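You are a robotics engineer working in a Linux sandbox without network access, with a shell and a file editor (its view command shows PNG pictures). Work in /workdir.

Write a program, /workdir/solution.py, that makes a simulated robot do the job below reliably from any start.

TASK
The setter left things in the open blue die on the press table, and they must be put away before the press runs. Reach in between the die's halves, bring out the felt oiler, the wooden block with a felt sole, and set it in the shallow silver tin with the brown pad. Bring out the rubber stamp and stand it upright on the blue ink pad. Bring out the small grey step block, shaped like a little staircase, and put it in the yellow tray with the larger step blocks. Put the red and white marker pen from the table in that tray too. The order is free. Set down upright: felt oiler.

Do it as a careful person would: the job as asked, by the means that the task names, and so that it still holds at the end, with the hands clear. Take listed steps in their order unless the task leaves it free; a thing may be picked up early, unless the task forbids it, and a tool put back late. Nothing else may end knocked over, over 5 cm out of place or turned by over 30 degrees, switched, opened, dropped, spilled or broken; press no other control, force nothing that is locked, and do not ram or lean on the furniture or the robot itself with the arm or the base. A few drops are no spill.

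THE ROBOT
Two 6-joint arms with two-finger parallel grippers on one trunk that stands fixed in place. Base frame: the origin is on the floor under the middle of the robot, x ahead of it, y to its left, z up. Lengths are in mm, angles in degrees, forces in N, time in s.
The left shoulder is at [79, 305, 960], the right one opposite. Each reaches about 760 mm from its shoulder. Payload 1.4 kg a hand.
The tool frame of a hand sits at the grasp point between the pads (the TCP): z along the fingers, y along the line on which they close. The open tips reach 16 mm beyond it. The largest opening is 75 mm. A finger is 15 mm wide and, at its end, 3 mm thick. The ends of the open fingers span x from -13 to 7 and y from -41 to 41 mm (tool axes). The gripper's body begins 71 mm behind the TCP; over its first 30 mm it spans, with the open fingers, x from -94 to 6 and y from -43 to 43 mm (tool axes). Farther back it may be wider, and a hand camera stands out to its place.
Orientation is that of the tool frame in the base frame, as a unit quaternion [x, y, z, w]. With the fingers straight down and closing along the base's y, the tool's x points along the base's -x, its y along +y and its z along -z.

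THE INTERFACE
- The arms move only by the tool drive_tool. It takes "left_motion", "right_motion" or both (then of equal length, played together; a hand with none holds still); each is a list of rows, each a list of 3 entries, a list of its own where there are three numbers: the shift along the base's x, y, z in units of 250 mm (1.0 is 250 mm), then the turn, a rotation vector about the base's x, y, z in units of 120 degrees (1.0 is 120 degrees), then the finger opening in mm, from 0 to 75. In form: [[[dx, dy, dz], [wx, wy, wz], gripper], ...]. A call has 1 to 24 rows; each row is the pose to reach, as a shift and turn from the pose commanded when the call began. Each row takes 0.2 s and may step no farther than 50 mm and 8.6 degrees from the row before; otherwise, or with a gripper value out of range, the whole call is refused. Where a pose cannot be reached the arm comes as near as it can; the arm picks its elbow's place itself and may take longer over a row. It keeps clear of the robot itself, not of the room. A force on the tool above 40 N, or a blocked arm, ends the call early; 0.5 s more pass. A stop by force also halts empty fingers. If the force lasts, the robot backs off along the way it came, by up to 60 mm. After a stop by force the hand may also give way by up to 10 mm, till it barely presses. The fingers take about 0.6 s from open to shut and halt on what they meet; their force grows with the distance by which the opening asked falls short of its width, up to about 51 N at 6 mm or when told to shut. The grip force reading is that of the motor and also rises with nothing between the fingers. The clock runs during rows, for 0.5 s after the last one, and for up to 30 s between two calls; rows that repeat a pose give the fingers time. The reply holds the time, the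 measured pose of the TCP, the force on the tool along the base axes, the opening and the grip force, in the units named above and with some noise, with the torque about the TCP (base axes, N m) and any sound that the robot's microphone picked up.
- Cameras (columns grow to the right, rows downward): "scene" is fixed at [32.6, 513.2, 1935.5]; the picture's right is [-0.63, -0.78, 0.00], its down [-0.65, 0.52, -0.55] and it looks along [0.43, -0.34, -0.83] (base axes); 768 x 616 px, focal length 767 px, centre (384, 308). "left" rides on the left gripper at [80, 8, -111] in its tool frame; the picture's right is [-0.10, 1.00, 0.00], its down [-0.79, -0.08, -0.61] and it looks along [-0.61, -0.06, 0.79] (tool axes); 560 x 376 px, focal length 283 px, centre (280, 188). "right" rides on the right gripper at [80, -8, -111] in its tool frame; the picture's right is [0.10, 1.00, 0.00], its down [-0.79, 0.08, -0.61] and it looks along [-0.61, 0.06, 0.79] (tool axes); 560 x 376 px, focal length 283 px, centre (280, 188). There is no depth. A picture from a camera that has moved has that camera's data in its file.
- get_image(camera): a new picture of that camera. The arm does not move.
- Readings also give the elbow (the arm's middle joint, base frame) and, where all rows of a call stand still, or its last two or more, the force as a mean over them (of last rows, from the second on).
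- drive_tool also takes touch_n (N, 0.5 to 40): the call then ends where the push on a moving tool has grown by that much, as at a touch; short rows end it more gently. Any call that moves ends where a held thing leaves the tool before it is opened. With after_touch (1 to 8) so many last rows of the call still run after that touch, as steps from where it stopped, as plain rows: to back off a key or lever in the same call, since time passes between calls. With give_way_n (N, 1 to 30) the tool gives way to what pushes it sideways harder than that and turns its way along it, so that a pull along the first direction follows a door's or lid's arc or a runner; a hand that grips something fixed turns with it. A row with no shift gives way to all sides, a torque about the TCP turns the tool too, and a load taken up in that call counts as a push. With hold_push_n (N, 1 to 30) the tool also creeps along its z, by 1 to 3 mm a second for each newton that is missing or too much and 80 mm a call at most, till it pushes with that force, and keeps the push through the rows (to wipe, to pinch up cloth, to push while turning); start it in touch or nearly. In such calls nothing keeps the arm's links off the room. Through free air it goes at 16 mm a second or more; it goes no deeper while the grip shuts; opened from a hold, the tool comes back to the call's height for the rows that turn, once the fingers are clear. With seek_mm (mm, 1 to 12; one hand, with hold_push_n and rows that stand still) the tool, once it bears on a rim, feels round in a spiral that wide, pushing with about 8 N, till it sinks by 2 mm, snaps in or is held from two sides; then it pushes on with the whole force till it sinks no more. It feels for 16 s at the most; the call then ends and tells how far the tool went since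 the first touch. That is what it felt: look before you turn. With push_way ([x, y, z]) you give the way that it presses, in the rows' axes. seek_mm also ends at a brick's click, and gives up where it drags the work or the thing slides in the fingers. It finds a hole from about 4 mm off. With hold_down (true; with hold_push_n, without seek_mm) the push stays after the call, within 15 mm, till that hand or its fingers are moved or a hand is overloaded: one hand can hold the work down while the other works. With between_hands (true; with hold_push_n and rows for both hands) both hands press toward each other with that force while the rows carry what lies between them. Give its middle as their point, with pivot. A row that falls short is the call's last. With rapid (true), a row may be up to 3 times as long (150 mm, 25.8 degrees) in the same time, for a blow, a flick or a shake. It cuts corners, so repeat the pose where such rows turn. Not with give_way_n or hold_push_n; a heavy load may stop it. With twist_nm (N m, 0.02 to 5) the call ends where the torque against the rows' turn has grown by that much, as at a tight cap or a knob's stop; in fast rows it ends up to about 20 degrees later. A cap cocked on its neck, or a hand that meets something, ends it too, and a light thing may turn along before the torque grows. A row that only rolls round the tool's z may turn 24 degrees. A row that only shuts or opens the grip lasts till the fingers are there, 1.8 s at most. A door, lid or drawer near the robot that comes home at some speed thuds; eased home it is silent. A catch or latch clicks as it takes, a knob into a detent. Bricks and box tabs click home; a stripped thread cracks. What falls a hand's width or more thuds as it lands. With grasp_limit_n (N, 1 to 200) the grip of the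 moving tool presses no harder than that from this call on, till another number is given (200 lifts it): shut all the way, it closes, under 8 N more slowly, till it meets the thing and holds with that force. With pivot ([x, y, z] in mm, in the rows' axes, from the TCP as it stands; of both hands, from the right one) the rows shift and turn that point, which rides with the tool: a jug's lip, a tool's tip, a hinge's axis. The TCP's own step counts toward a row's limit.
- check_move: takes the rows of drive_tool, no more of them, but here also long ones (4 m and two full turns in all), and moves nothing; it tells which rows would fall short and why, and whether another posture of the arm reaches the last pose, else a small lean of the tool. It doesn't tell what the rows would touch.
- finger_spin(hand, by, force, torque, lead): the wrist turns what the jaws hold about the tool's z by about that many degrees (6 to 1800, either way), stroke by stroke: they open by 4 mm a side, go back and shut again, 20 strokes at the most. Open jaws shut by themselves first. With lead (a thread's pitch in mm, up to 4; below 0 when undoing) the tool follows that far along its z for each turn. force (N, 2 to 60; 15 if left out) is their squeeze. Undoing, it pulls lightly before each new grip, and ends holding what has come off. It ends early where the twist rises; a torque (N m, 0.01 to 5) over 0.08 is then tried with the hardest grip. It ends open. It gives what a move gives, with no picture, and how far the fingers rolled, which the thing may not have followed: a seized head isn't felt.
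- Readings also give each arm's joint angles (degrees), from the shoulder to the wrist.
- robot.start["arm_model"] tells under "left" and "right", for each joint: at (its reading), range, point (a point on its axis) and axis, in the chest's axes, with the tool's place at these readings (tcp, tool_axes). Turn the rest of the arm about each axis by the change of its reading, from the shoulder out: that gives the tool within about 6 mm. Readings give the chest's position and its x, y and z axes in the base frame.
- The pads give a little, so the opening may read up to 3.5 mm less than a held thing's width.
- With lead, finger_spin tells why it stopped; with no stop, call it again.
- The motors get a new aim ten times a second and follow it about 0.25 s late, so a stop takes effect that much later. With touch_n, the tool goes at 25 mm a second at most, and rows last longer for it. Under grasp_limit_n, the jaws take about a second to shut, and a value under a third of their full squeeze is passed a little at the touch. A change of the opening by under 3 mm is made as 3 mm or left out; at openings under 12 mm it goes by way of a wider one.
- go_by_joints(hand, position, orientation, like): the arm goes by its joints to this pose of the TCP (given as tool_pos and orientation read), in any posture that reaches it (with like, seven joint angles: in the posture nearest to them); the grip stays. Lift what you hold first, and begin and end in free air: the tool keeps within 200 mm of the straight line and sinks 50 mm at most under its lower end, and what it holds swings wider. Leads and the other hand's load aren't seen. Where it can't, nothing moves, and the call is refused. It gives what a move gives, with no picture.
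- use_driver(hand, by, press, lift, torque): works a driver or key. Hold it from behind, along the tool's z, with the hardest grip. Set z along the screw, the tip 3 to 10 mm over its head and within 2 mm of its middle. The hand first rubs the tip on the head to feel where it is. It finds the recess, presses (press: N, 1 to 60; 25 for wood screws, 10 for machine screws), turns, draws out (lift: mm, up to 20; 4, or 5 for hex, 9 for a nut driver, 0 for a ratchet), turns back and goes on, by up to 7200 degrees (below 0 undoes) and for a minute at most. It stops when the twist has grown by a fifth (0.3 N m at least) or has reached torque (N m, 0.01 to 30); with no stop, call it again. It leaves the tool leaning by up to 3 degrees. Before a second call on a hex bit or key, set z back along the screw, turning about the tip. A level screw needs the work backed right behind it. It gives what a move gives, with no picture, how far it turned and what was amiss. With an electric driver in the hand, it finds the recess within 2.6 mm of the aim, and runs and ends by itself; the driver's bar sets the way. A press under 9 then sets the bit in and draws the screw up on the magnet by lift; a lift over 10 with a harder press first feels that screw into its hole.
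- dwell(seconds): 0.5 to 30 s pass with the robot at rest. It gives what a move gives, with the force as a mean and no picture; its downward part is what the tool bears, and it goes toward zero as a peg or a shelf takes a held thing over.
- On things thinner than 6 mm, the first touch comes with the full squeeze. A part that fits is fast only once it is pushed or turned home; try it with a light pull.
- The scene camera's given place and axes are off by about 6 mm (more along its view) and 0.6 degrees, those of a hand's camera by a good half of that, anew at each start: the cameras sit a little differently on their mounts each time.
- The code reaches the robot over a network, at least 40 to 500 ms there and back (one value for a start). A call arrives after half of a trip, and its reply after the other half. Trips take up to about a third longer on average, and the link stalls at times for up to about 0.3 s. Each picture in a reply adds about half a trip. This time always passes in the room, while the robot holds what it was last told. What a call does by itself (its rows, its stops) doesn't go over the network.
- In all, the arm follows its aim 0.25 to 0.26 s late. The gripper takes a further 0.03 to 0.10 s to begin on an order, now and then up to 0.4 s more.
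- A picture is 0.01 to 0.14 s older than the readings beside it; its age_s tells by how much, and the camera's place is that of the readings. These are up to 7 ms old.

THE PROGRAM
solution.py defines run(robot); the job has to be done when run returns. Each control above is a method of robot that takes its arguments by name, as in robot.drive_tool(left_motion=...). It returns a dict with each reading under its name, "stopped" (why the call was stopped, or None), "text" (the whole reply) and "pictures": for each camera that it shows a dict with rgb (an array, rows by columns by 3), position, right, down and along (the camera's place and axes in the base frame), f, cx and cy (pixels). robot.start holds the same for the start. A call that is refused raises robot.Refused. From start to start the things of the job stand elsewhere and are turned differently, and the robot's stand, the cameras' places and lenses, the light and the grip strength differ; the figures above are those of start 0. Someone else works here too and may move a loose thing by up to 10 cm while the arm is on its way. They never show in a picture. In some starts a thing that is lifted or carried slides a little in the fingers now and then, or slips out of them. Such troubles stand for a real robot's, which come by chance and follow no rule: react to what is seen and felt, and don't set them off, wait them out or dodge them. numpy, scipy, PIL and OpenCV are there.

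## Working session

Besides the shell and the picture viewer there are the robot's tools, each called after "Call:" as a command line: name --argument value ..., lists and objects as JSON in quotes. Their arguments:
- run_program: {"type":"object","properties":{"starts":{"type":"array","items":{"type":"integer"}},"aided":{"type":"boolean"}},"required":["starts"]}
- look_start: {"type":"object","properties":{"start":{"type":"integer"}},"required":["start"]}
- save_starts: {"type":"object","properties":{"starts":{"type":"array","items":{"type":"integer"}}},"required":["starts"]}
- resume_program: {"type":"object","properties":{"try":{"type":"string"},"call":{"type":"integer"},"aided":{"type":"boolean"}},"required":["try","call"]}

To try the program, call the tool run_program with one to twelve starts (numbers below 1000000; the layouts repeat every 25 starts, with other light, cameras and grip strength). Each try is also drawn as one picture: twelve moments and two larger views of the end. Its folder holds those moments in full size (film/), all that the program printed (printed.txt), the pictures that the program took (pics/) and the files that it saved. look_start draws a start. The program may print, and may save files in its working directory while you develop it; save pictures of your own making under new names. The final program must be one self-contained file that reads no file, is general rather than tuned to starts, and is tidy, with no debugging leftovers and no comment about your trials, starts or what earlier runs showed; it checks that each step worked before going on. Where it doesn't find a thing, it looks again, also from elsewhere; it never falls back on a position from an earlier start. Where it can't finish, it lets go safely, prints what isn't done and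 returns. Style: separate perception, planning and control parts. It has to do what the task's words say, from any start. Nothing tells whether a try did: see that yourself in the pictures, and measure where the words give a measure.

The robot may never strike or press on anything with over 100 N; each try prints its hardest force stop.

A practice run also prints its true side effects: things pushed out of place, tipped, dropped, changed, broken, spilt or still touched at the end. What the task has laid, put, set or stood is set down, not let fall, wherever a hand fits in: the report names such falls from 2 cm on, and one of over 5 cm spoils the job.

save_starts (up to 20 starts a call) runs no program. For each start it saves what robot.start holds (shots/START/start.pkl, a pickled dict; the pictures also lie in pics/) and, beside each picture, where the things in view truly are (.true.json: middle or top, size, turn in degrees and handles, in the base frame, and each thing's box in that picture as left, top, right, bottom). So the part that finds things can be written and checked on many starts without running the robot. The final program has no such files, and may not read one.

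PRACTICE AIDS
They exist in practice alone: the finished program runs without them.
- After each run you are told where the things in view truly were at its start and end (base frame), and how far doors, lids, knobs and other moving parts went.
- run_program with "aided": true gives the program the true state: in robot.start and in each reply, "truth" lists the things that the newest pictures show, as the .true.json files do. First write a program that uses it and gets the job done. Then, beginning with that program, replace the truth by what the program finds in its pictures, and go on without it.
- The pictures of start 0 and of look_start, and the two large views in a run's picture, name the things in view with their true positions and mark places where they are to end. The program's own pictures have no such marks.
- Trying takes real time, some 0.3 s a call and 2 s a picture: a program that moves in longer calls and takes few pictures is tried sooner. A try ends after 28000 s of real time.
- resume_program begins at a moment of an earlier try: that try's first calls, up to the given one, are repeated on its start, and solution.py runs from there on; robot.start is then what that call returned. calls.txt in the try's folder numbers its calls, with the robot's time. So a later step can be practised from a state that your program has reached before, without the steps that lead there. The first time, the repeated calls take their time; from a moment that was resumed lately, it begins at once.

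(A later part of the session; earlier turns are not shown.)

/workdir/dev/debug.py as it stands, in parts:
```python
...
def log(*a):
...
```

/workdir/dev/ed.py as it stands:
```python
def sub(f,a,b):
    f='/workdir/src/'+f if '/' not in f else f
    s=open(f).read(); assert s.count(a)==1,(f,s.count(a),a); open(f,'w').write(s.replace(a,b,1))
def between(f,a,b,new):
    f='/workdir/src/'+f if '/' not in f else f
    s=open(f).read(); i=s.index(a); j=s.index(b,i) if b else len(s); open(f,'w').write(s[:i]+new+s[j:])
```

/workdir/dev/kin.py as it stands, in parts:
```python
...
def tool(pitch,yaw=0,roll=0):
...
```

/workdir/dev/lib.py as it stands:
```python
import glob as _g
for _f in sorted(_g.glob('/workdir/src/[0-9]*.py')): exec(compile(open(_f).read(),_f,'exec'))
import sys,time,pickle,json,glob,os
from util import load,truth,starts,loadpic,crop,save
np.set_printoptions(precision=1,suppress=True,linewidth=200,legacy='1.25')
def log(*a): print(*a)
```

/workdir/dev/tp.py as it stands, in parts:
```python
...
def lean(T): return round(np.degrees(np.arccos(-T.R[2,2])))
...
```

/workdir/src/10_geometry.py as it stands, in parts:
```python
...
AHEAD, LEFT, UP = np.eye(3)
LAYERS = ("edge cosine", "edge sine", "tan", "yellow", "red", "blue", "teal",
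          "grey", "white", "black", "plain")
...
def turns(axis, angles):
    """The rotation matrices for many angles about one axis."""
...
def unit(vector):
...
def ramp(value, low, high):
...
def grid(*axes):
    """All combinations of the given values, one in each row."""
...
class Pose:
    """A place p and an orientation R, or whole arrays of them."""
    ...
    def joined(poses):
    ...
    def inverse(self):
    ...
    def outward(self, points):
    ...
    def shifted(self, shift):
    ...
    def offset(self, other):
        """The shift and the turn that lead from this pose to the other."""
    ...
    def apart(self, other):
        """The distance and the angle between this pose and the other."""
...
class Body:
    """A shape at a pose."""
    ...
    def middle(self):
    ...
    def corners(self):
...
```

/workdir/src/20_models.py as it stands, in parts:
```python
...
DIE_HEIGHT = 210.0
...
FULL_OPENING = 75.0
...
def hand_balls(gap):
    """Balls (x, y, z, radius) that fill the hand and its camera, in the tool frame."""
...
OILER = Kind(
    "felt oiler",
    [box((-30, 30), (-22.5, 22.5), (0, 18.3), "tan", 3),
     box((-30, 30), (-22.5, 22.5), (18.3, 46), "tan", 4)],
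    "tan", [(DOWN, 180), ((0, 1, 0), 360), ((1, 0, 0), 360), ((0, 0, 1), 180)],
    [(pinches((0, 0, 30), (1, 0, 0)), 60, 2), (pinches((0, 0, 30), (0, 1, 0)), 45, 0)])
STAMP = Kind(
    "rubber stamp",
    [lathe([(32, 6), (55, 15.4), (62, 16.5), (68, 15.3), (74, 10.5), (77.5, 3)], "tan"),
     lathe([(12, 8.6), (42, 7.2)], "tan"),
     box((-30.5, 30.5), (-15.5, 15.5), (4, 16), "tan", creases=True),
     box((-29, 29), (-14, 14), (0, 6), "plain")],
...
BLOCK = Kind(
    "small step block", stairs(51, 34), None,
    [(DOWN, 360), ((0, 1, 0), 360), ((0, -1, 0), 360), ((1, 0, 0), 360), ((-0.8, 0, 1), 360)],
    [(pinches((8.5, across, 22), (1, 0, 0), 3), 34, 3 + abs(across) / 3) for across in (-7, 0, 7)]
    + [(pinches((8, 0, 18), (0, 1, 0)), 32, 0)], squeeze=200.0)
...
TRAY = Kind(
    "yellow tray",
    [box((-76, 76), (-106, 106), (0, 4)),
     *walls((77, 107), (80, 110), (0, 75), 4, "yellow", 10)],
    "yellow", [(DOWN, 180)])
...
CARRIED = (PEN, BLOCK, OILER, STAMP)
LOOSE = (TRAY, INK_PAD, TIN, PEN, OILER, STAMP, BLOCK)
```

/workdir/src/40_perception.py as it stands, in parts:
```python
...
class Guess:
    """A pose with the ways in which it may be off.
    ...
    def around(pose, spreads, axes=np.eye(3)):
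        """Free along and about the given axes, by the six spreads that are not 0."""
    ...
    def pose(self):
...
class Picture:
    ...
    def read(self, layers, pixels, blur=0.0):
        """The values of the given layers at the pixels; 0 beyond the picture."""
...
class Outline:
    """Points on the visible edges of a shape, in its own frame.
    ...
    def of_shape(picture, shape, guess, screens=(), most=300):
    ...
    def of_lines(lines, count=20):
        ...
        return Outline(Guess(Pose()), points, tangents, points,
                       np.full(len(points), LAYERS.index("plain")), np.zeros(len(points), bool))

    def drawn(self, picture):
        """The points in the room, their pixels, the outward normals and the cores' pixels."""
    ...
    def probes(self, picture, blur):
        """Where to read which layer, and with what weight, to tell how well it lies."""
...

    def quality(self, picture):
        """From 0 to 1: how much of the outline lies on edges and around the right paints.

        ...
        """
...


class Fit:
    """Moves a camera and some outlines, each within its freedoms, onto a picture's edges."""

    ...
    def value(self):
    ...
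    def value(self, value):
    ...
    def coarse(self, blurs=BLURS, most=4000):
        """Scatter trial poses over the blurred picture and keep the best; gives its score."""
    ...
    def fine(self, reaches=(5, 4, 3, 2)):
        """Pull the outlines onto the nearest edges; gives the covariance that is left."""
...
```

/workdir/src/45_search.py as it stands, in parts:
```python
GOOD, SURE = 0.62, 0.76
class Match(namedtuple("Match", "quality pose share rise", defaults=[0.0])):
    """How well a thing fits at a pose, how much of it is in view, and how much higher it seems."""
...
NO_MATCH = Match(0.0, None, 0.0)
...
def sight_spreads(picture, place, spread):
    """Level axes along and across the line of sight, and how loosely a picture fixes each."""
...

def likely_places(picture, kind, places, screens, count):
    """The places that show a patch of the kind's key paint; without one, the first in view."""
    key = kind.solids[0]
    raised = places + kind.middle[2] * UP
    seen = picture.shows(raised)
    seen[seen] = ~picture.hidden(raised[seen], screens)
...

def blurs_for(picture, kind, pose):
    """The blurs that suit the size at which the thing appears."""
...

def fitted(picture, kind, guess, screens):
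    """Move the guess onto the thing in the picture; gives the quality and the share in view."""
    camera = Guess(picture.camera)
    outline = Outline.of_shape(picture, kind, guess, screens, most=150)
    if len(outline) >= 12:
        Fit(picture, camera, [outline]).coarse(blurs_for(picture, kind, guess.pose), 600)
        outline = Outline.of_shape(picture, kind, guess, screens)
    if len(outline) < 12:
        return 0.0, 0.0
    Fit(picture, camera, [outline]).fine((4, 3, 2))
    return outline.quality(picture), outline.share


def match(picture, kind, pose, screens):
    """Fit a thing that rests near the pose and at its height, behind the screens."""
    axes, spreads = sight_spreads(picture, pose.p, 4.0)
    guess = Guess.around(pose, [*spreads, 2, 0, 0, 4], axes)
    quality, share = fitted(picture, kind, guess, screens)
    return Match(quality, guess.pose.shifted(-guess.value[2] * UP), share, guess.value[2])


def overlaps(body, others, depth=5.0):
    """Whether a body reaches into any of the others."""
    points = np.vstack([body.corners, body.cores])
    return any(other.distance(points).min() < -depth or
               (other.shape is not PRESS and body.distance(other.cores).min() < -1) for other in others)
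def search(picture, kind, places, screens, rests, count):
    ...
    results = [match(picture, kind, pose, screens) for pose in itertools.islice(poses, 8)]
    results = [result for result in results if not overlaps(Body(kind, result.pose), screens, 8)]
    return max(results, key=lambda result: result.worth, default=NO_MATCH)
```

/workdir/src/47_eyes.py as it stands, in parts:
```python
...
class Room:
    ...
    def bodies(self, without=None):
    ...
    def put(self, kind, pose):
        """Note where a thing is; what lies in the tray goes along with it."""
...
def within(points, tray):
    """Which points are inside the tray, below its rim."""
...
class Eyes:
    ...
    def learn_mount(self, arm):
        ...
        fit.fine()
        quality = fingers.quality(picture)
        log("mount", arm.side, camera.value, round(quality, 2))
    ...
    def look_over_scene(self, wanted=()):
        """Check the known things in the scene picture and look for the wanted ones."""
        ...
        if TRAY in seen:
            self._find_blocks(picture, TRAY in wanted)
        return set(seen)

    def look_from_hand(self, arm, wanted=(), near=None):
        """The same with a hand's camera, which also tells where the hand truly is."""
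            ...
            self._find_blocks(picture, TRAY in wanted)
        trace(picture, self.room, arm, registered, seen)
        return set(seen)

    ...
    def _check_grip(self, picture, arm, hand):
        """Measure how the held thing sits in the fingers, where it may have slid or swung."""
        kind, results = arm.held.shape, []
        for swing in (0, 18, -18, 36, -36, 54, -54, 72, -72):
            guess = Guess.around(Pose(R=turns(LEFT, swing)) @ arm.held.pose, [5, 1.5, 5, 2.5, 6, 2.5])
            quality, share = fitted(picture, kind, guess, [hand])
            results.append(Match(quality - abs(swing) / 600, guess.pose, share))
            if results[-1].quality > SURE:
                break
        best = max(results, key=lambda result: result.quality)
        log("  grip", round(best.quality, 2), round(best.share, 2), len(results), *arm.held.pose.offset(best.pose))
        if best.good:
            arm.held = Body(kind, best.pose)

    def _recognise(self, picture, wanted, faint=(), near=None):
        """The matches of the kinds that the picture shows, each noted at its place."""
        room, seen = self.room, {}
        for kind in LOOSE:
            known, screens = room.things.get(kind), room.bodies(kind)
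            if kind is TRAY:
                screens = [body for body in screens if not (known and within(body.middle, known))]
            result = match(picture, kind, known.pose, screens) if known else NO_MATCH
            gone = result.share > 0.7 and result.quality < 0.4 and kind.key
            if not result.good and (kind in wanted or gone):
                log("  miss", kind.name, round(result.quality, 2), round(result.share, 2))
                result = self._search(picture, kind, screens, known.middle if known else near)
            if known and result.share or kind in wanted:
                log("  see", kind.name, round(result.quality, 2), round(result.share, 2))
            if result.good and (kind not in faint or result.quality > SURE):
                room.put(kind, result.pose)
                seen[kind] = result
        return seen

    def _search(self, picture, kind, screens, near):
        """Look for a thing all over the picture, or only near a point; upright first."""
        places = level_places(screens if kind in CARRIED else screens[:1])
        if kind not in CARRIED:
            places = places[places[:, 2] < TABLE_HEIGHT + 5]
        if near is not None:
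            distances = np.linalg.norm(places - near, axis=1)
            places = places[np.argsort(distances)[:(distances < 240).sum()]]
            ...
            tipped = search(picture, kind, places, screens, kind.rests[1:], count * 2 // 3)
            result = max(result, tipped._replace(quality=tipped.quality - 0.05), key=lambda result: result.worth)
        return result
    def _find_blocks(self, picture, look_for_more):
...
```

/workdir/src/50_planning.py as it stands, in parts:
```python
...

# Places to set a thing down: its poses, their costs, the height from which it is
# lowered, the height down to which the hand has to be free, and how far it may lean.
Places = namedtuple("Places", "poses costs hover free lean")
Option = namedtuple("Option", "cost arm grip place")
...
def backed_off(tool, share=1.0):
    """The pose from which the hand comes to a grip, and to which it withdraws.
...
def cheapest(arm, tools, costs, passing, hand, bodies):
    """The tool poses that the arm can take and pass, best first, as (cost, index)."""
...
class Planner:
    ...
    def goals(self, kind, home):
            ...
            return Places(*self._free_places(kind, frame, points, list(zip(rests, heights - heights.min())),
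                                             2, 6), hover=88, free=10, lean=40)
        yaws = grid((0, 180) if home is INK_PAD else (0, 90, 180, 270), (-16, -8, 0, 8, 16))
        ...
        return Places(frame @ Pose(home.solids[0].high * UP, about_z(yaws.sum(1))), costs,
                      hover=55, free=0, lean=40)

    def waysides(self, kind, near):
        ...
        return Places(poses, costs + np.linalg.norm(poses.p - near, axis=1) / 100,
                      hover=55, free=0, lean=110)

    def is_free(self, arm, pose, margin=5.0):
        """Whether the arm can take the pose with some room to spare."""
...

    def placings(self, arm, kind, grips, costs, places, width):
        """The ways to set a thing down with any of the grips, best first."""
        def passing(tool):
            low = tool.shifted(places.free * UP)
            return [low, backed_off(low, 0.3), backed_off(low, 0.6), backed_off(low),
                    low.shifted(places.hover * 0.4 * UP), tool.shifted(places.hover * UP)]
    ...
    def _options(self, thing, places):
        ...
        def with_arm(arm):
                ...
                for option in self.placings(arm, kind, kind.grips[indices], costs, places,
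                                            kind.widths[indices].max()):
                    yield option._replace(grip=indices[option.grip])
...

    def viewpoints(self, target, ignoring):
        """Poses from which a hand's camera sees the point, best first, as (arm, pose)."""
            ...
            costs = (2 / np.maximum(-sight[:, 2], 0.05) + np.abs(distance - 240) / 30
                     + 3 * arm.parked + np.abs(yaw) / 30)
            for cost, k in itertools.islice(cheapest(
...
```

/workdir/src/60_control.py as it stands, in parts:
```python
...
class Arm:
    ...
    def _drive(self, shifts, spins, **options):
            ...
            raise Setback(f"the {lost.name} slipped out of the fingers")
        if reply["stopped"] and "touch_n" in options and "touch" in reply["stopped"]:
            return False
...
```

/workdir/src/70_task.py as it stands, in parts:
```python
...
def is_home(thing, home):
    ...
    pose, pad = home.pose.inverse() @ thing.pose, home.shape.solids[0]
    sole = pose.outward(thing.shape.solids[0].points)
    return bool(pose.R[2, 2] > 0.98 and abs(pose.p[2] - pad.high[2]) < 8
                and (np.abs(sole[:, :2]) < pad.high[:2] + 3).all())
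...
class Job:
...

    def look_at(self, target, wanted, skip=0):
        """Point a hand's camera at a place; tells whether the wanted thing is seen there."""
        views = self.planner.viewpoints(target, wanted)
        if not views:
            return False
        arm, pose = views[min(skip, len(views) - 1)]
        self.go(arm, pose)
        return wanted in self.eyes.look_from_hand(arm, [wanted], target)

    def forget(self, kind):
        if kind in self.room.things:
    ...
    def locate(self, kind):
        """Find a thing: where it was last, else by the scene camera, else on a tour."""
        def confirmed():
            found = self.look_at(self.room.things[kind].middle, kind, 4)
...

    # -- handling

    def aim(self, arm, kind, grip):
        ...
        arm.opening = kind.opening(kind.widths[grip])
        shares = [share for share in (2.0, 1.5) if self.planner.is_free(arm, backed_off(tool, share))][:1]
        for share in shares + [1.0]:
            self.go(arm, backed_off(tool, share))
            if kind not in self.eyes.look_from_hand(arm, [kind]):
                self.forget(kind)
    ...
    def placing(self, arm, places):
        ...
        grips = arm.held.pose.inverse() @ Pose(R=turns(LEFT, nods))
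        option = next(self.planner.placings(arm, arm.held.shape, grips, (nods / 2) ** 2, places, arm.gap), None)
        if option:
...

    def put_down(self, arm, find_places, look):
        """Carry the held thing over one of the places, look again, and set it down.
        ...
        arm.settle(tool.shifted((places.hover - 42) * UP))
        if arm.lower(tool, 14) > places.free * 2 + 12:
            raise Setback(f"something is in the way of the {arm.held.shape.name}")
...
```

View /workdir/dev/a.png

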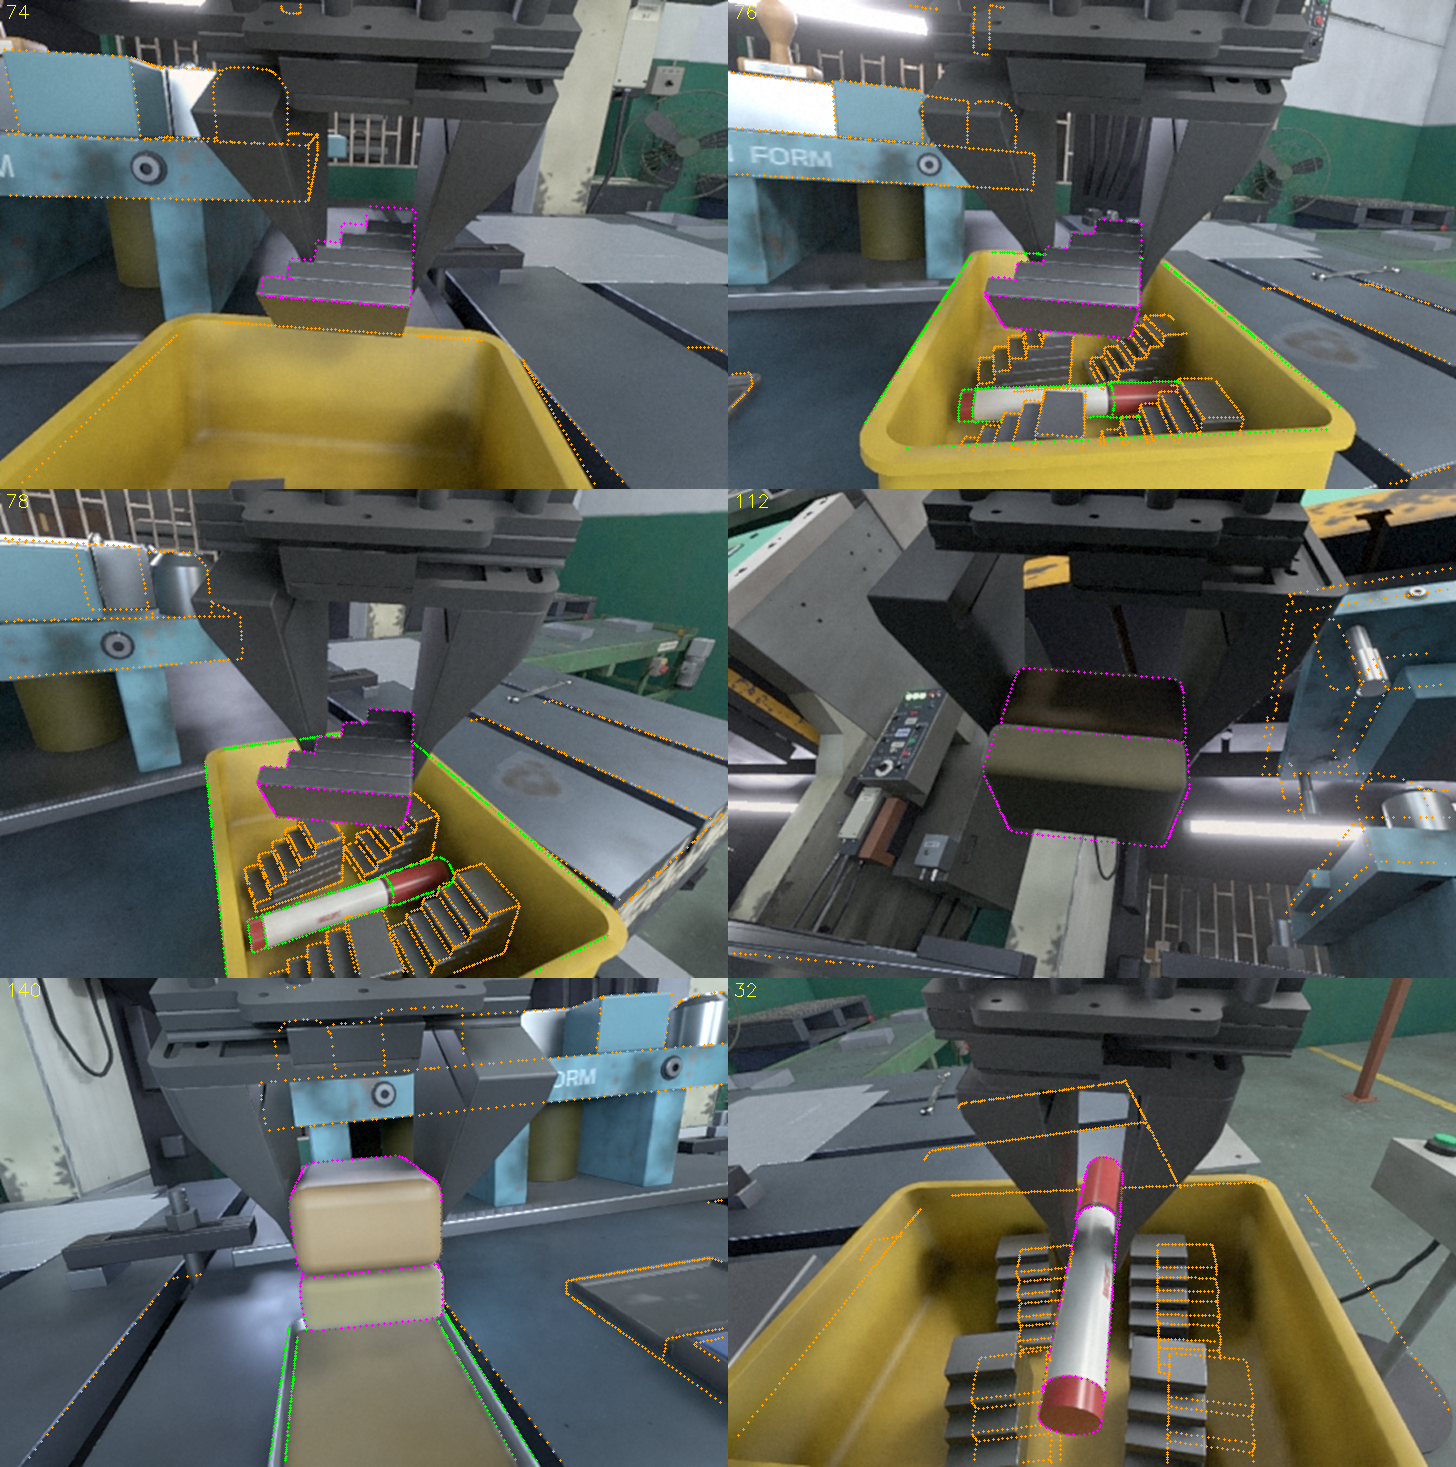

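```bash
cd /workdir/dev; export OMP_NUM_THREADS=1 OPENBLAS_NUM_THREADS=1; python - <<'E'
from ed import *
f='40_perception.py'
between(f,'''    def quality(self, picture):''','''class Fit:''','''    def contrast(self, picture):
        """From 0 to 1: how much of the outline lies on edges."""
        if len(self) < 12:
            return 0.0
        layers, pixels, weights = self.probes(picture, 1.5)
        normals = self.drawn(picture)[2]
        edges = np.max([(picture.read(layers[:2], pixels[:2] + step * normals) * weights[:2]).sum(0)
                        for step in (-0.8, 0, 0.8)], axis=0).clip(0)
        return float(np.average(edges, weights=1.0 + self.rim))

    def quality(self, picture):
        """The same, less if the paints are wrong; glare or a label may hide a third of each."""
        painted = self.paints != LAYERS.index("plain")
        if not painted.any():
            return self.contrast(picture)
        layers, pixels, _ = self.probes(picture, 1.5)
        found = picture.read(layers[2:4], pixels[2:4]).mean(0)
        for paint in np.unique(self.paints):
            chosen = self.paints == paint
            found[chosen] = np.sort(found[chosen])[chosen.sum() // 3:].mean()
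        return self.contrast(picture) * float(0.2 + 0.8 * ramp(found[painted].mean(), 0, 0.7))


''')
sub(f,'''np.zeros(len(points), bool))

    def drawn''','''np.zeros(len(points), bool))

    def drawn''')
f='45_search.py'
between(f,'''def fitted(''','''def overlaps(''','''def fitted(picture, kind, guess, screens):
    """Move the guess onto the thing in the picture; gives its outline there."""
    camera = Guess(picture.camera)
    outline = Outline.of_shape(picture, kind, guess, screens, most=150)
    if len(outline) >= 12:
        Fit(picture, camera, [outline]).coarse(blurs_for(picture, kind, guess.pose), 600)
        outline = Outline.of_shape(picture, kind, guess, screens)
    if len(outline) >= 12:
        Fit(picture, camera, [outline]).fine((4, 3, 2))
    return outline


def match(picture, kind, pose, screens, spread=4.0):
    """Fit a thing that rests near the pose and at its height, behind the screens."""
    axes, spreads = sight_spreads(picture, pose.p, spread)
    guess = Guess.around(pose, [*spreads, 1.5 + spread / 8, 0, 0, 3 + spread / 4], axes)
    outline, rise = fitted(picture, kind, guess, screens), guess.value[2]
    return Match(outline.quality(picture), guess.pose.shifted(-rise * UP), outline.share, rise)


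def best_of(*results):
    return max(results, key=lambda result: result.worth, default=NO_MATCH)


''')
sub(f,'''    results = [result for result in results if not overlaps(Body(kind, result.pose), screens, 8)]
    return max(results, key=lambda result: result.worth, default=NO_MATCH)''','''    return best_of(*[result for result in results if not overlaps(Body(kind, result.pose), screens, 8)])''')
sub(f,'''def likely_places(picture, kind, places, screens, count):
    """The places that show a patch of the kind's key paint; without one, the first in view."""
    key = kind.solids[0]
    raised = places + kind.middle[2] * UP
''','''def likely_places(picture, kind, rest, places, screens, count):
    """The places that show a patch of the kind's key paint; without one, the first in view."""
    key = kind.solids[0]
    raised = places + rest.outward([kind.middle, key.middle])[:, 2].max() * UP
''')
sub(f,'likely_places(picture, kind, places, screens, count):\n        axes','likely_places(picture, kind, rests[0][0], places, screens, count):\n        axes')
f='47_eyes.py'
between(f,'''        kind, results = arm.held.shape, []''','''    def _search(''','''        kind, results = arm.held.shape, []
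        for swing in (0, 18, -18, 36, -36, 54, -54, 72, -72):
            guess = Guess.around(Pose(R=turns(LEFT, swing)) @ arm.held.pose, [5, 1.5, 5, 2.5, 6, 2.5])
            outline = fitted(picture, kind, guess, [hand])
            doubt = 0.1 * ramp(arm.held.pose.apart(guess.pose)[1], 6, 18)
            results.append(Match(outline.contrast(picture) - doubt, guess.pose, outline.share))
            if results[-1].quality > SURE:
                break
        best = best_of(*results)
        log("  grip", round(best.quality, 2), round(best.share, 2), len(results), *arm.held.pose.offset(best.pose))
        if best.good:
            arm.held = Body(kind, best.pose)

    def _recognise(self, picture, wanted, faint=(), near=None):
        """The matches of the kinds that the picture shows, each noted at its place."""
        room, seen = self.room, {}
        for kind in LOOSE:
            known, screens = room.things.get(kind), room.bodies(kind)
            if kind is TRAY:
                screens = [body for body in screens if not (known and within(body.middle, known))]
            result, gone = NO_MATCH, False
            if known:
                result = match(picture, kind, known.pose, screens)
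                steep = unit(picture.camera.p - known.middle)[2] > 0.5
                gone = kind.key and steep and result.share > 0.7 and result.quality < 0.5
                if result.quality < SURE and (kind in wanted or gone):
                    result = best_of(result, match(picture, kind, known.pose, screens, 13.0))
            if not result.good and (kind in wanted or gone):
                log("  miss", kind.name, round(result.quality, 2), round(result.share, 2))
                result = self._search(picture, kind, screens, known.middle if known else near)
            if known and result.share or kind in wanted:
                log("  see", kind.name, round(result.quality, 2), round(result.share, 2))
            if result.good and (kind not in faint or result.quality > SURE):
                room.put(kind, result.pose)
                seen[kind] = result
        return seen

''')
sub(f,'''result = max(result, tipped._replace(quality=tipped.quality - 0.05), key=lambda result: result.worth)''','''result = best_of(result, tipped._replace(quality=tipped.quality - 0.05))''')
sub(f,'''            self._find_blocks(picture, TRAY in wanted)
        return set(seen)

    def look_from''','''            self._find_blocks(picture, TRAY in wanted)
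        return seen

    def look_from''')
sub(f,'''registered, seen)
        return set(seen)''','''registered, seen)
        return seen''')
sub(f,"quality = fingers.quality(picture)","quality = fingers.contrast(picture)")
sub('60_control.py','''"touch" in reply["stopped"]''','''"as was asked" in reply["stopped"]''')
sub('70_task.py','''    sole = pose.outward(thing.shape.solids[0].points)
''','''    sole = pose.outward(thing.shape.corners[thing.shape.corners[:, 2] < 5])
''')
E
grep -h "^\[.*  ! " ../runs/01*/log.txt | cut -c1-200; timeout 550 python bench.py "['12:4','12:2','11']" "[TRAY,STAMP]"; grep "PLAN\|placing\|SETB\|RESULT\|  gap" ../runs/012_start2/log.txt | cut -c1-200
```

```text
[72 245s]   ! stopped in row 9 (right hand): the held thing left the tool; the commanded pose is now the measured one None [] [ 0.3  0.8 -0.4] 0.0
[93 304s]   ! stopped in row 19 (left hand): the held thing left the tool; the commanded pose is now the measured one None []
[126 426s]   ! stopped in row 3 (left hand): the force on the tool changed by as much as was asked; the commanded pose now lies on the row's line, as far along as the tool got None []
[139 451s]   ! stopped in row 4 (left hand): the force on the tool changed by as much as was asked; the commanded pose now lies on the row's line, as far along as the tool got None []
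[149 485s]   ! stopped in row 6 (left hand): the held thing left the tool; the commanded pose is now the measured one None []
yellow tray 16 q pct10/50 [85.4 93.8] good 1.0 err50/90 [6.  8.4] ang [0.4 0.8]
    [('12:4', 49, 0.91, 0.59, 7), ('12:4', 74, 0.75, 0.41, 8), ('12:4', 76, 0.94, 0.67, 8), ('12:4', 91, 0.97, 0.48, 12), ('12:2', 13, 0.93, 0.76, 6), ('12:2', 15, 0.94, 0.45, 8), ('11', 15, 0.89, 0.51, 8), ('11', 17, 0.93, 0.42, 9)]
rubber stamp 37 q pct10/50 [64.7 74. ] good 0.92 err50/90 [2.  4.7] ang [1.4 3.8]
    [('12:4', 35, 0.51, 0.32, 2), ('12:4', 76, 0.64, 0.78, 1), ('12:4', 165, 0.59, 0.24, 8), ('12:4', 207, 0.71, 1.0, 6), ('12:2', 100, 0.65, 0.73, 1), ('12:2', 155, 0.61, 0.72, 2)]
19.768514394760132
[10 15s] PLAN marker pen 0 left 27.0 [ 390.5 -102.   905. ] [ 26.   32.6  79.6  34.7  89.3 -29.3] [ 47.8  39.   66.   48.9  73.9 -39.4]
[20 63s]   gap 15.6 18
[24 70s]   placing 20.6 [ 395.2 -103.1  905. ] 0 [ 48.1  39.3  67.3  45.6  73.8 -38.5]
[26 84s]   placing 23.3 [ 384.9 -104.2  905. ] 0 [ 48.4  37.7  69.3  45.6  73.6 -39.3]
[40 110s] RESULT marker pen True
[47 150s] PLAN small step block 0 left 57.9 [458.1 -82.2 916.3] [ 32.7  52.9  38.9  -1.8 127.3  -0. ] [ 43.   41.6  65.1  34.6  79.3 -13.1]
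[60 190s]   gap 33.8 34
[66 201s]   placing 63.8 [361.1 354.9 916. ] 0 [-20.9  14.4 102.2  63.5  90.1  69.3]
[72 222s]   placing 66.8 [346.2 339.8 916. ] 0 [-21.6  13.3 102.7  65.1  88.7  67.4]
[80 241s] PLAN small step block 2 left 109.4 [375.7 404.  916. ] [-20.   11.3 106.   62.7  90.   70.3] [ -7.5  10.5 107.   62.5  90.  -97. ]
[87 282s]   gap 33.8 34
[90 287s]   placing 19.0 [375.7 404.  916. ] 0 [ -7.5  10.3 107.9  61.3  89.7 -96.8]
[93 304s] SETBACK the small step block slipped out of the fingers
[100 346s] PLAN small step block 1 left 75.6 [ 351.7 -333.2  900. ] [  2.9  15.4 107.3  61.8 110.5 -77.2] [ 70.9  59.3  55.2  -1.3 114.5  10.1]
[107 375s]   gap 42.1 34
[110 380s]   placing 15.5 [ 351.7 -333.2  900. ] 0 [ 71.1  59.6  54.5  -0.5 114.8  10.2]
[117 406s]   placing 17.2 [ 351.7 -333.2  900. ] 0 [ 70.   61.7  46.9   8.1 112.1  10.7]
[126 426s] SETBACK the left arm was stopped (stopped in row 3 (left hand): the force on the tool changed by as much as was asked; the commanded pose now lies on the row's line, as far along as the too
[126 426s]   placing 51.3 [ 351.7 -333.2  900. ] 0 [ 70.   61.7  46.9   8.1 112.1  10.7]
[130 432s]   placing 55.8 [ 351.7 -333.2  900. ] -4 [ 71.   61.9  48.6   3.5 115.4   9.6]
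[139 451s] SETBACK the left arm was stopped (stopped in row 4 (left hand): the force on the tool changed by as much as was asked; the commanded pose now lies on the row's line, as far along as the too
[140 454s]   placing 53.2 [360.8 386.9 900. ] 0 [ -3.  -23.7 159.  -16.8 115.5  12. ]
[146 476s]   placing 53.3 [360.8 386.9 900. ] 0 [ -3.4 -23.5 154.6  -9.3 114.7  12.5]
[149 485s] SETBACK the small step block slipped out of the fingers
[155 504s] PLAN small step block 1 left 63.8 [375.8 387.  900. ] [-22.4  12.8 105.3  61.9  90.   99.3] [-14.3  22.1  93.   64.9  90.  -13.9]
[163 534s]   gap 32.0 32
[166 540s]   placing 9.0 [375.8 387.  900. ] 0 [-14.2  22.1  93.   64.7  90.5 -13.5]
[170 552s]   placing 12.6 [375.8 387.  900. ] -4 [-14.7  18.6  97.1  60.6  89.4 -14.3]
[179 573s] PLAN small step block 0 left 40.4 [ 483.4 -115.1  909.5] [-19.7  -6.5 129.5  23.6  79.1 -15.9] [ 45.9  44.7  62.2  33.4  88.4 -34.3]
[186 588s]   gap 32.0 32
[189 594s]   placing 36.3 [ 483.4 -115.1  909.5] 0 [ 46.   44.7  62.3  33.5  88.8 -34.2]
```

```bash
cd /workdir/dev; export OMP_NUM_THREADS=1 OPENBLAS_NUM_THREADS=1; python - <<'E'
from ed import *
f='50_planning.py'
sub(f,'''# Places to set a thing down: its poses, their costs, the height from which it is
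# lowered, the height down to which the hand has to be free, and how far it may lean.
''','''# Places to set a thing down: its poses, their costs, the height from which it is lowered,
# the heights down to which the hand has to be free (the wish first), and how far it may lean.
''')
sub(f,'hover=88, free=10, lean=40','hover=88, free=(10, 21, 32), lean=40')
sub(f,'hover=55, free=0, lean=40','hover=55, free=(0,), lean=40')
sub(f,'hover=55, free=0, lean=110','hover=55, free=(0,), lean=110')
sub(f,'''    def placings(self, arm, kind, grips, costs, places, width):
        """The ways to set a thing down with any of the grips, best first."""
        def passing(tool):
            low = tool.shifted(places.free * UP)
''','''    def placings(self, arm, kind, grips, costs, places, width, free):
        """The ways to set a thing down with any of the grips, best first."""
        def passing(tool):
            low = tool.shifted(free * UP)
''')
sub(f,'''kind.widths[indices].max()):''','''kind.widths[indices].max(), places.free[0]):''')
sub(f,'''    def viewpoints(self''','''    def lookouts(self, arm, thing, tool):
        """At most one free pose well before a grip, with as much of the thing in view as may be."""
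        share, nod = grid((2.0, 1.5), (0, 8, 16, 24)).T
        poses = Pose.joined([backed_off(tool, each) for each in share]) @ Pose(R=turns(LEFT, nod))
        sights = (poses @ arm.mount).inverse().outward(thing.corners)
        unseen = (np.abs(sights[..., :2]) > sights[..., 2:] * (0.85, 0.52)).any(-1).mean(-1)
        ranked = cheapest(arm, poses, 30 * unseen + nod / 8 - 4 * share, lambda pose: [pose],
                          hand_balls(FULL_OPENING), self.room.bodies())
        return [poses[k] for _, k in itertools.islice(ranked, 1)]

    def viewpoints(self''')
sub(f,'+ 3 * arm.parked','+ 6 * arm.parked')
f='70_task.py'
sub(f,'''        shares = [share for share in (2.0, 1.5) if self.planner.is_free(arm, backed_off(tool, share))][:1]
        for share in shares + [1.0]:
            self.go(arm, backed_off(tool, share))
''','''        for lookout in self.planner.lookouts(arm, self.room.things[kind], tool) + [None]:
            self.go(arm, lookout or backed_off(tool))
''')
sub(f,'self.go(arm, lookout or backed_off(tool))','self.go(arm, backed_off(tool) if lookout is None else lookout)')
between(f,'''        option = next(self.planner.placings(''','''    def put_down(''','''        for free in places.free:
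            for option in self.planner.placings(arm, arm.held.shape, grips, (nods / 2) ** 2, places, arm.gap, free):
                log("  placing", free, round(option.cost, 1), option.place.p, nods[option.grip], arm.joints_for(option.place @ grips[option.grip]))
                return option.place @ grips[option.grip]
        return None

''')
sub(f,'> places.free * 2 + 12:','> places.free[-1] + 12:')
between(f,'''    def look_at(''','''    def forget(''','''    def look_at(self, target, wanted, skip=0):
        """Point a hand's camera at a place; gives the match of the wanted thing there."""
        views = self.planner.viewpoints(target, wanted)
        if not views:
            return NO_MATCH
        arm, pose = views[min(skip, len(views) - 1)]
        self.go(arm, pose)
        return self.eyes.look_from_hand(arm, [wanted], target).get(wanted, NO_MATCH)

''')
between(f,'''        def confirmed():''','''    # -- handling''','''        def certain(result):
            if result.good and result.quality < (0.68 if kind.key else SURE):
                result = self.look_at(self.room.things[kind].middle, kind, 4)
            if not result.good:
                self.room.things.pop(kind, None)
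            return result.good

        press, last = self.room.press.pose, self.last_places.get(kind)
        die = press.outward(grid([95], (-100, 0, 100), [DIE_HEIGHT + 20]))
        table = press.outward(grid((-90, -220), range(-480, 481, 160), [15]))
        first = [last] if last is not None else die if kind in (BLOCK, OILER, STAMP) else []
        if any(certain(self.look_at(place, kind)) for place in first):
            return
        self.park([arm for arm in self.arms if not arm.held])
        if certain(self.eyes.look_over_scene([kind]).get(kind, NO_MATCH)):
            return
        self.room.handled.add(kind)
        tour = np.vstack([die, table] if kind in CARRIED else [table])
        tour = tour[np.argsort(np.linalg.norm(tour - (die[1] if last is None else last), axis=1))]
        if not any(certain(self.look_at(place, kind)) for place in tour):
            raise Hopeless(f"the {kind.name} is nowhere to be seen")

''')
E
cat ts.py | head -30; (timeout 280 python tp.py "[0,1,2,3,4]" > t1.txt &  timeout 280 python tp.py "[5,7,8,9,10]" > t2.txt; wait); cat t1.txt t2.txt
```

```text
from lib import *
KINDS={'parts tray':TRAY,'ink pad':INK_PAD,'oil pad tin':TIN,'marker pen':PEN,'felt oiler':OILER,'rubber stamp':STAMP,'small step block':BLOCK}
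def tpose(t):
    P=Pose([*t['centre'][:2],t['foot_top_z'][0]],about_z(t['yaw']))
    return P@Pose((0,-36,0)) if t['name']=='ink pad' else P
if __name__=='__main__':
  for s in eval(sys.argv[1]):
    d=load(s); t0=time.time(); p=Picture(d['pictures']['scene'])
    for h in('left','right'):
        L=Linkage(d['arm_model'][h],Pose(d['chest position'])); m,r=L.balls(L.zero,hand_balls(75))
        for u,z,rr in zip(p.project(m),p.depth(m),r):
            if z>100: cv2.circle(p.blind,tuple(u.astype(int)),int((rr+14)*p.f/z),1,-1)
    press,q=find_press(p,[4,4,6,.45,.45,.45]); T={t['name']:t for t in truth(s) if 'centre' in t}
    e=press.pose.p-np.array(T['rubber stamp']['centre'])+(90,0,249)
    out=f'{s} press {q:.2f} {e[:2]} {heading(press.pose.R[:,0]):.1f} {time.time()-t0:.0f}s|'; B=[press]
    for n,k in KINDS.items():
        t0=time.time(); pl=level_places([press])
        if k in(OILER,STAMP,BLOCK): pl=pl[pl[:,2]>1100]
        else: pl=pl[pl[:,2]<905]
        q,P,sh=search(p,k,pl,B,k.rests[:1]); ok=False
        if P is not None and n in T:
            tp=tpose(T[n]); dp=np.linalg.norm((P.p-tp.p-e)[:2]); dy=wrapped(heading(P.R[:,0])-heading(tp.R[:,0]),k.rests[0][1]); ok=dp<12
            out+=f' {n.split()[-1]} {q:.2f}/{sh:.1f} '+(f'{dp:.0f},{dy:.0f}' if ok else f'WRONG{dp:.0f}')+f' {time.time()-t0:.0f}s|'
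        else: out+=f' {n.split()[-1]} none {q:.2f}|'
        if ok: B.append(Body(k,P))
    print(out,flush=True)
start 0 [650. 280. 900.] 4
   pen 0 left 27 lean 25 18 to [446.  50. 906.] [ 66.  54. 105.  89.] [ 77.  55.  83. -55.] 4s
   block 0 left 46 lean 87 37 to [513.  59. 916.] [ 50.  -2. 105.   1.] [74. 35. 99. 12.] 1s
   oiler 1 left 37 lean 85 85 to [397. 700. 900.] [49.  3. 81. -1.] [120. -54.  42.  -6.] 1s
   oiler 0 left 8 lean 35 35 to [440. 450. 910.] [ 66.  46.  69. -34.] [106.  31.  76. -21.] 0s
   stamp 1 left 37 lean 90 90 to [397. 700. 900.] [51. -2. 92. -0.] [121. -61.  41.  -0.] 1s
   stamp 0 left 5 lean 35 35 to [387. 274. 914.] [ 66.  45.  77. -19.] [113.  46. 115.  43.] 0s
start 1 [650. 280. 900.] 4
   pen 0 left 27 lean 32 27 to [440.  50. 905.] [ 71.  44.  74. -69.] [ 86.  47.  74. -58.] 4s
   block 0 left 46 lean 87 37 to [513.  59. 916.] [ 50.  -2. 105.   1.] [74. 35. 99. 12.] 1s
   oiler 1 left 37 lean 85 85 to [397. 700. 900.] [48.  3. 81. -1.] [120. -54.  42.  -6.] 1s
   oiler 0 left 8 lean 35 35 to [440. 450. 910.] [ 66.  46.  69. -34.] [106.  31.  76. -21.] 0s
   stamp 1 left 38 lean 90 90 to [397. 700. 900.] [51. -2. 92. -0.] [121. -61.  41.  -0.] 1s
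   stamp 0 left 6 lean 35 35 to [412. 253. 914.] [ 64.  47. 106.  24.] [103.  52.  60. -54.] 0s
start 2 [600. 130. 900.] 4
   pen 0 left 29 lean 31 31 to [ 396. -100.  905.] [ 75.  39.  84. -29.] [ 72.  43.  77. -41.] 3s
   block 0 right 51 lean 93 33 to [461. -94. 918.] [ 42.  -8. 124.  -2.] [ 89.  38. 105.  25.] 1s
   oiler 1 left 32 lean 85 85 to [347. 550. 900.] [73. -6. 99.  1.] [150. -61.  27. -10.] 1s
   oiler 0 left 6 lean 20 20 to [381. 268. 910.] [ 93.  55. 105.  49.] [110.  47.  95.  13.] 0s
   stamp 1 left 25 lean 85 85 to [377. 385. 900.] [ 52.   6. 110.   2.] [170. -55.  61.  -3.] 1s
   stamp 0 left 4 lean 25 25 to [382. 136. 914.] [109.  49. 103.  30.] [100.  50.  82. -18.] 0s
start 3 [600. 130. 900.] 4
   pen 0 left 29 lean 33 30 to [ 380. -105.  906.] [ 79.  55. 120.  91.] [ 66.  46.  81. -26.] 5s
   block 0 right 53 lean 93 33 to [452. -85. 918.] [ 43.  -8. 124.  -2.] [ 91.  35. 100.  15.] 2s
   oiler 1 left 32 lean 85 85 to [347. 550. 900.] [73. -6. 99.  1.] [150. -61.  27. -10.] 2s
   oiler 0 left 6 lean 20 20 to [415. 329. 910.] [ 93.  55. 105.  49.] [103.  47.  89.  -3.] 0s
   stamp 1 left 26 lean 85 85 to [362. 565. 900.] [ 52.   6. 110.   2.] [157. -61.  71.  -2.] 1s
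   stamp 0 left 5 lean 25 25 to [356. 109. 914.] [ 88.  55.  73. -42.] [ 99.  55. 106.  39.] 0s
start 4 [ 650. -220.  900.] 4
   pen 0 right 28 lean 25 18 to [ 440. -468.  906.] [ 76.  51.  74. -93.] [ 92.  54. 102.  75.] 4s
   block 0 right 41 lean 84 34 to [ 508. -462.  916.] [54.  1. 86. -0.] [ 83.  35.  83. -10.] 2s
   oiler 1 right 48 lean 90 90 to [397. 200. 900.] [ 42.  -2. 109.  -0.] [ 94. -53. 144.  -0.] 1s
   oiler 0 left 8 lean 35 35 to [443. -21. 910.] [108.  48.  58. -63.] [ 72.  47. 113.  37.] 0s
   stamp 1 right 38 lean 90 90 to [ 397. -700.  900.] [47. -0. 99. -0.] [121. -61.  41.  -0.] 1s
   stamp 0 right 4 lean 35 35 to [ 404. -220.  914.] [ 66.  45.  77. -19.] [111.  40. 108.  28.] 0s
start 5 [650. 280. 900.] 4
   pen 0 left 27 lean 25 18 to [440.  50. 905.] [ 66.  54.  76. -88.] [ 77.  56.  83. -55.] 3s
   block 0 left 46 lean 87 37 to [513.  59. 916.] [ 50.  -2. 105.   1.] [74. 35. 99. 12.] 1s
   oiler 1 left 37 lean 85 85 to [397. 700. 900.] [49.  3. 81. -1.] [120. -54.  42.  -6.] 1s
   oiler 0 left 8 lean 35 35 to [440. 450. 910.] [ 66.  46.  69. -34.] [106.  31.  76. -21.] 0s
   stamp 1 left 38 lean 90 90 to [397. 700. 900.] [51. -2. 92.  0.] [121. -61.  41.  -0.] 1s
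   stamp 0 left 6 lean 35 35 to [408. 251. 914.] [ 59.  53.  69. -34.] [108.  45. 114.  40.] 0s
start 7 [ 650. -220.  900.] 4
   pen 0 right 26 lean 25 18 to [ 440. -450.  905.] [68. 50. 98. 73.] [ 93.  53. 100.  67.] 4s
   block 0 right 43 lean 84 34 to [ 513. -441.  916.] [54.  1. 86. -0.] [85. 34. 88. -3.] 1s
   oiler 1 right 48 lean 90 90 to [397. 200. 900.] [ 42.  -2. 109.  -0.] [ 94. -53. 144.  -0.] 1s
   oiler 0 left 8 lean 30 30 to [420. -43. 910.] [114.  37. 107.  32.] [ 71.  47.  79. -21.] 0s
   stamp 1 right 39 lean 90 90 to [ 397. -700.  900.] [47. -0. 99. -0.] [121. -61.  41.  -0.] 1s
   stamp 0 right 6 lean 30 30 to [ 436. -242.  914.] [57. 53. 96. 10.] [ 98.  49.  71. -36.] 0s
start 8 [ 650. -220.  900.] 2
   pen 0 right 14 lean 21 16 to [ 438. -437.  906.] [ 64.  58.  78. -78.] [ 85.  56.  82. -10.] 7s
   block 0 right 44 lean 84 34 to [ 504. -492.  916.] [54.  1. 86. -0.] [82. 35. 91.  1.] 2s
   oiler 1 right 48 lean 90 90 to [397. 200. 900.] [ 42.  -2. 109.  -0.] [ 94. -53. 144.  -0.] 1s
   oiler 0 left 8 lean 30 30 to [433. -42. 910.] [114.  37. 107.  32.] [ 68.  48. 100.  18.] 0s
   stamp 1 right 38 lean 90 90 to [ 397. -700.  900.] [47. -0. 99. -0.] [121. -61.  41.  -0.] 1s
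   stamp 0 right 5 lean 35 35 to [ 397. -230.  914.] [ 66.  45.  77. -19.] [110.  45. 114.  40.] 0s
start 9 [ 650. -220.  900.] 4
   pen 0 right 26 lean 25 18 to [ 440. -450.  905.] [ 77.  48. 101.  78.] [ 92.  53. 100.  67.] 3s
   block 0 right 43 lean 84 34 to [ 513. -441.  916.] [54.  1. 86. -0.] [85. 34. 88. -3.] 1s
   oiler 1 right 48 lean 90 90 to [397. 200. 900.] [ 42.  -2. 109.  -0.] [ 94. -53. 144.  -0.] 1s
   oiler 0 left 8 lean 35 35 to [421. -46. 910.] [108.  48.  58. -63.] [ 72.  46.  68. -36.] 0s
   stamp 1 right 38 lean 90 90 to [ 397. -700.  900.] [47. -0. 99. -0.] [121. -61.  41.  -0.] 1s
   stamp 0 right 5 lean 35 35 to [ 450. -215.  914.] [ 66.  45.  77. -19.] [ 94.  49. 117.  46.] 0s
start 10 [ 650. -220.  900.] 4
   pen 0 right 26 lean 25 18 to [ 440. -450.  905.] [68. 50. 97. 70.] [ 92.  53. 100.  67.] 3s
   block 0 right 43 lean 84 34 to [ 513. -441.  916.] [54.  1. 86. -0.] [85. 34. 88. -3.] 1s
   oiler 1 right 48 lean 90 90 to [397. 200. 900.] [ 42.  -2. 109.  -0.] [ 94. -53. 144.  -0.] 1s
   oiler 0 left 8 lean 35 35 to [442. -41. 910.] [108.  48.  58. -63.] [ 72.  42.  74. -25.] 0s
   stamp 1 right 37 lean 90 90 to [ 397. -700.  900.] [47. -0. 99. -0.] [121. -61.  41.   0.] 1s
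   stamp 0 right 4 lean 35 35 to [ 445. -210.  914.] [ 66.  45.  77. -19.] [105.  35.  94.   6.] 0s
```

```bash
cd /workdir/dev; export OMP_NUM_THREADS=1 OPENBLAS_NUM_THREADS=1; ls ../runs/012_start4/ ../runs/012_start4/film; python mont.py 2 1.4 ../shots/0/pics/000_scene.png ../shots/4/pics/000_scene.png ../shots/2/pics/000_scene.png $(ls ../runs/012_start4/film/* | sed -n '6p')
```

```text
../runs/012_start4/:
calls.txt
film
film.png
log.txt
pics
printed.txt
solution.py
views.pkl

../runs/012_start4/film:
00_0s.png
01_23s.png
02_55s.png
03_98s.png
04_136s.png
05_185s.png
06_257s.png
07_327s.png
08_400s.png
09_561s.png
10_660s.png
11_733s.png
```

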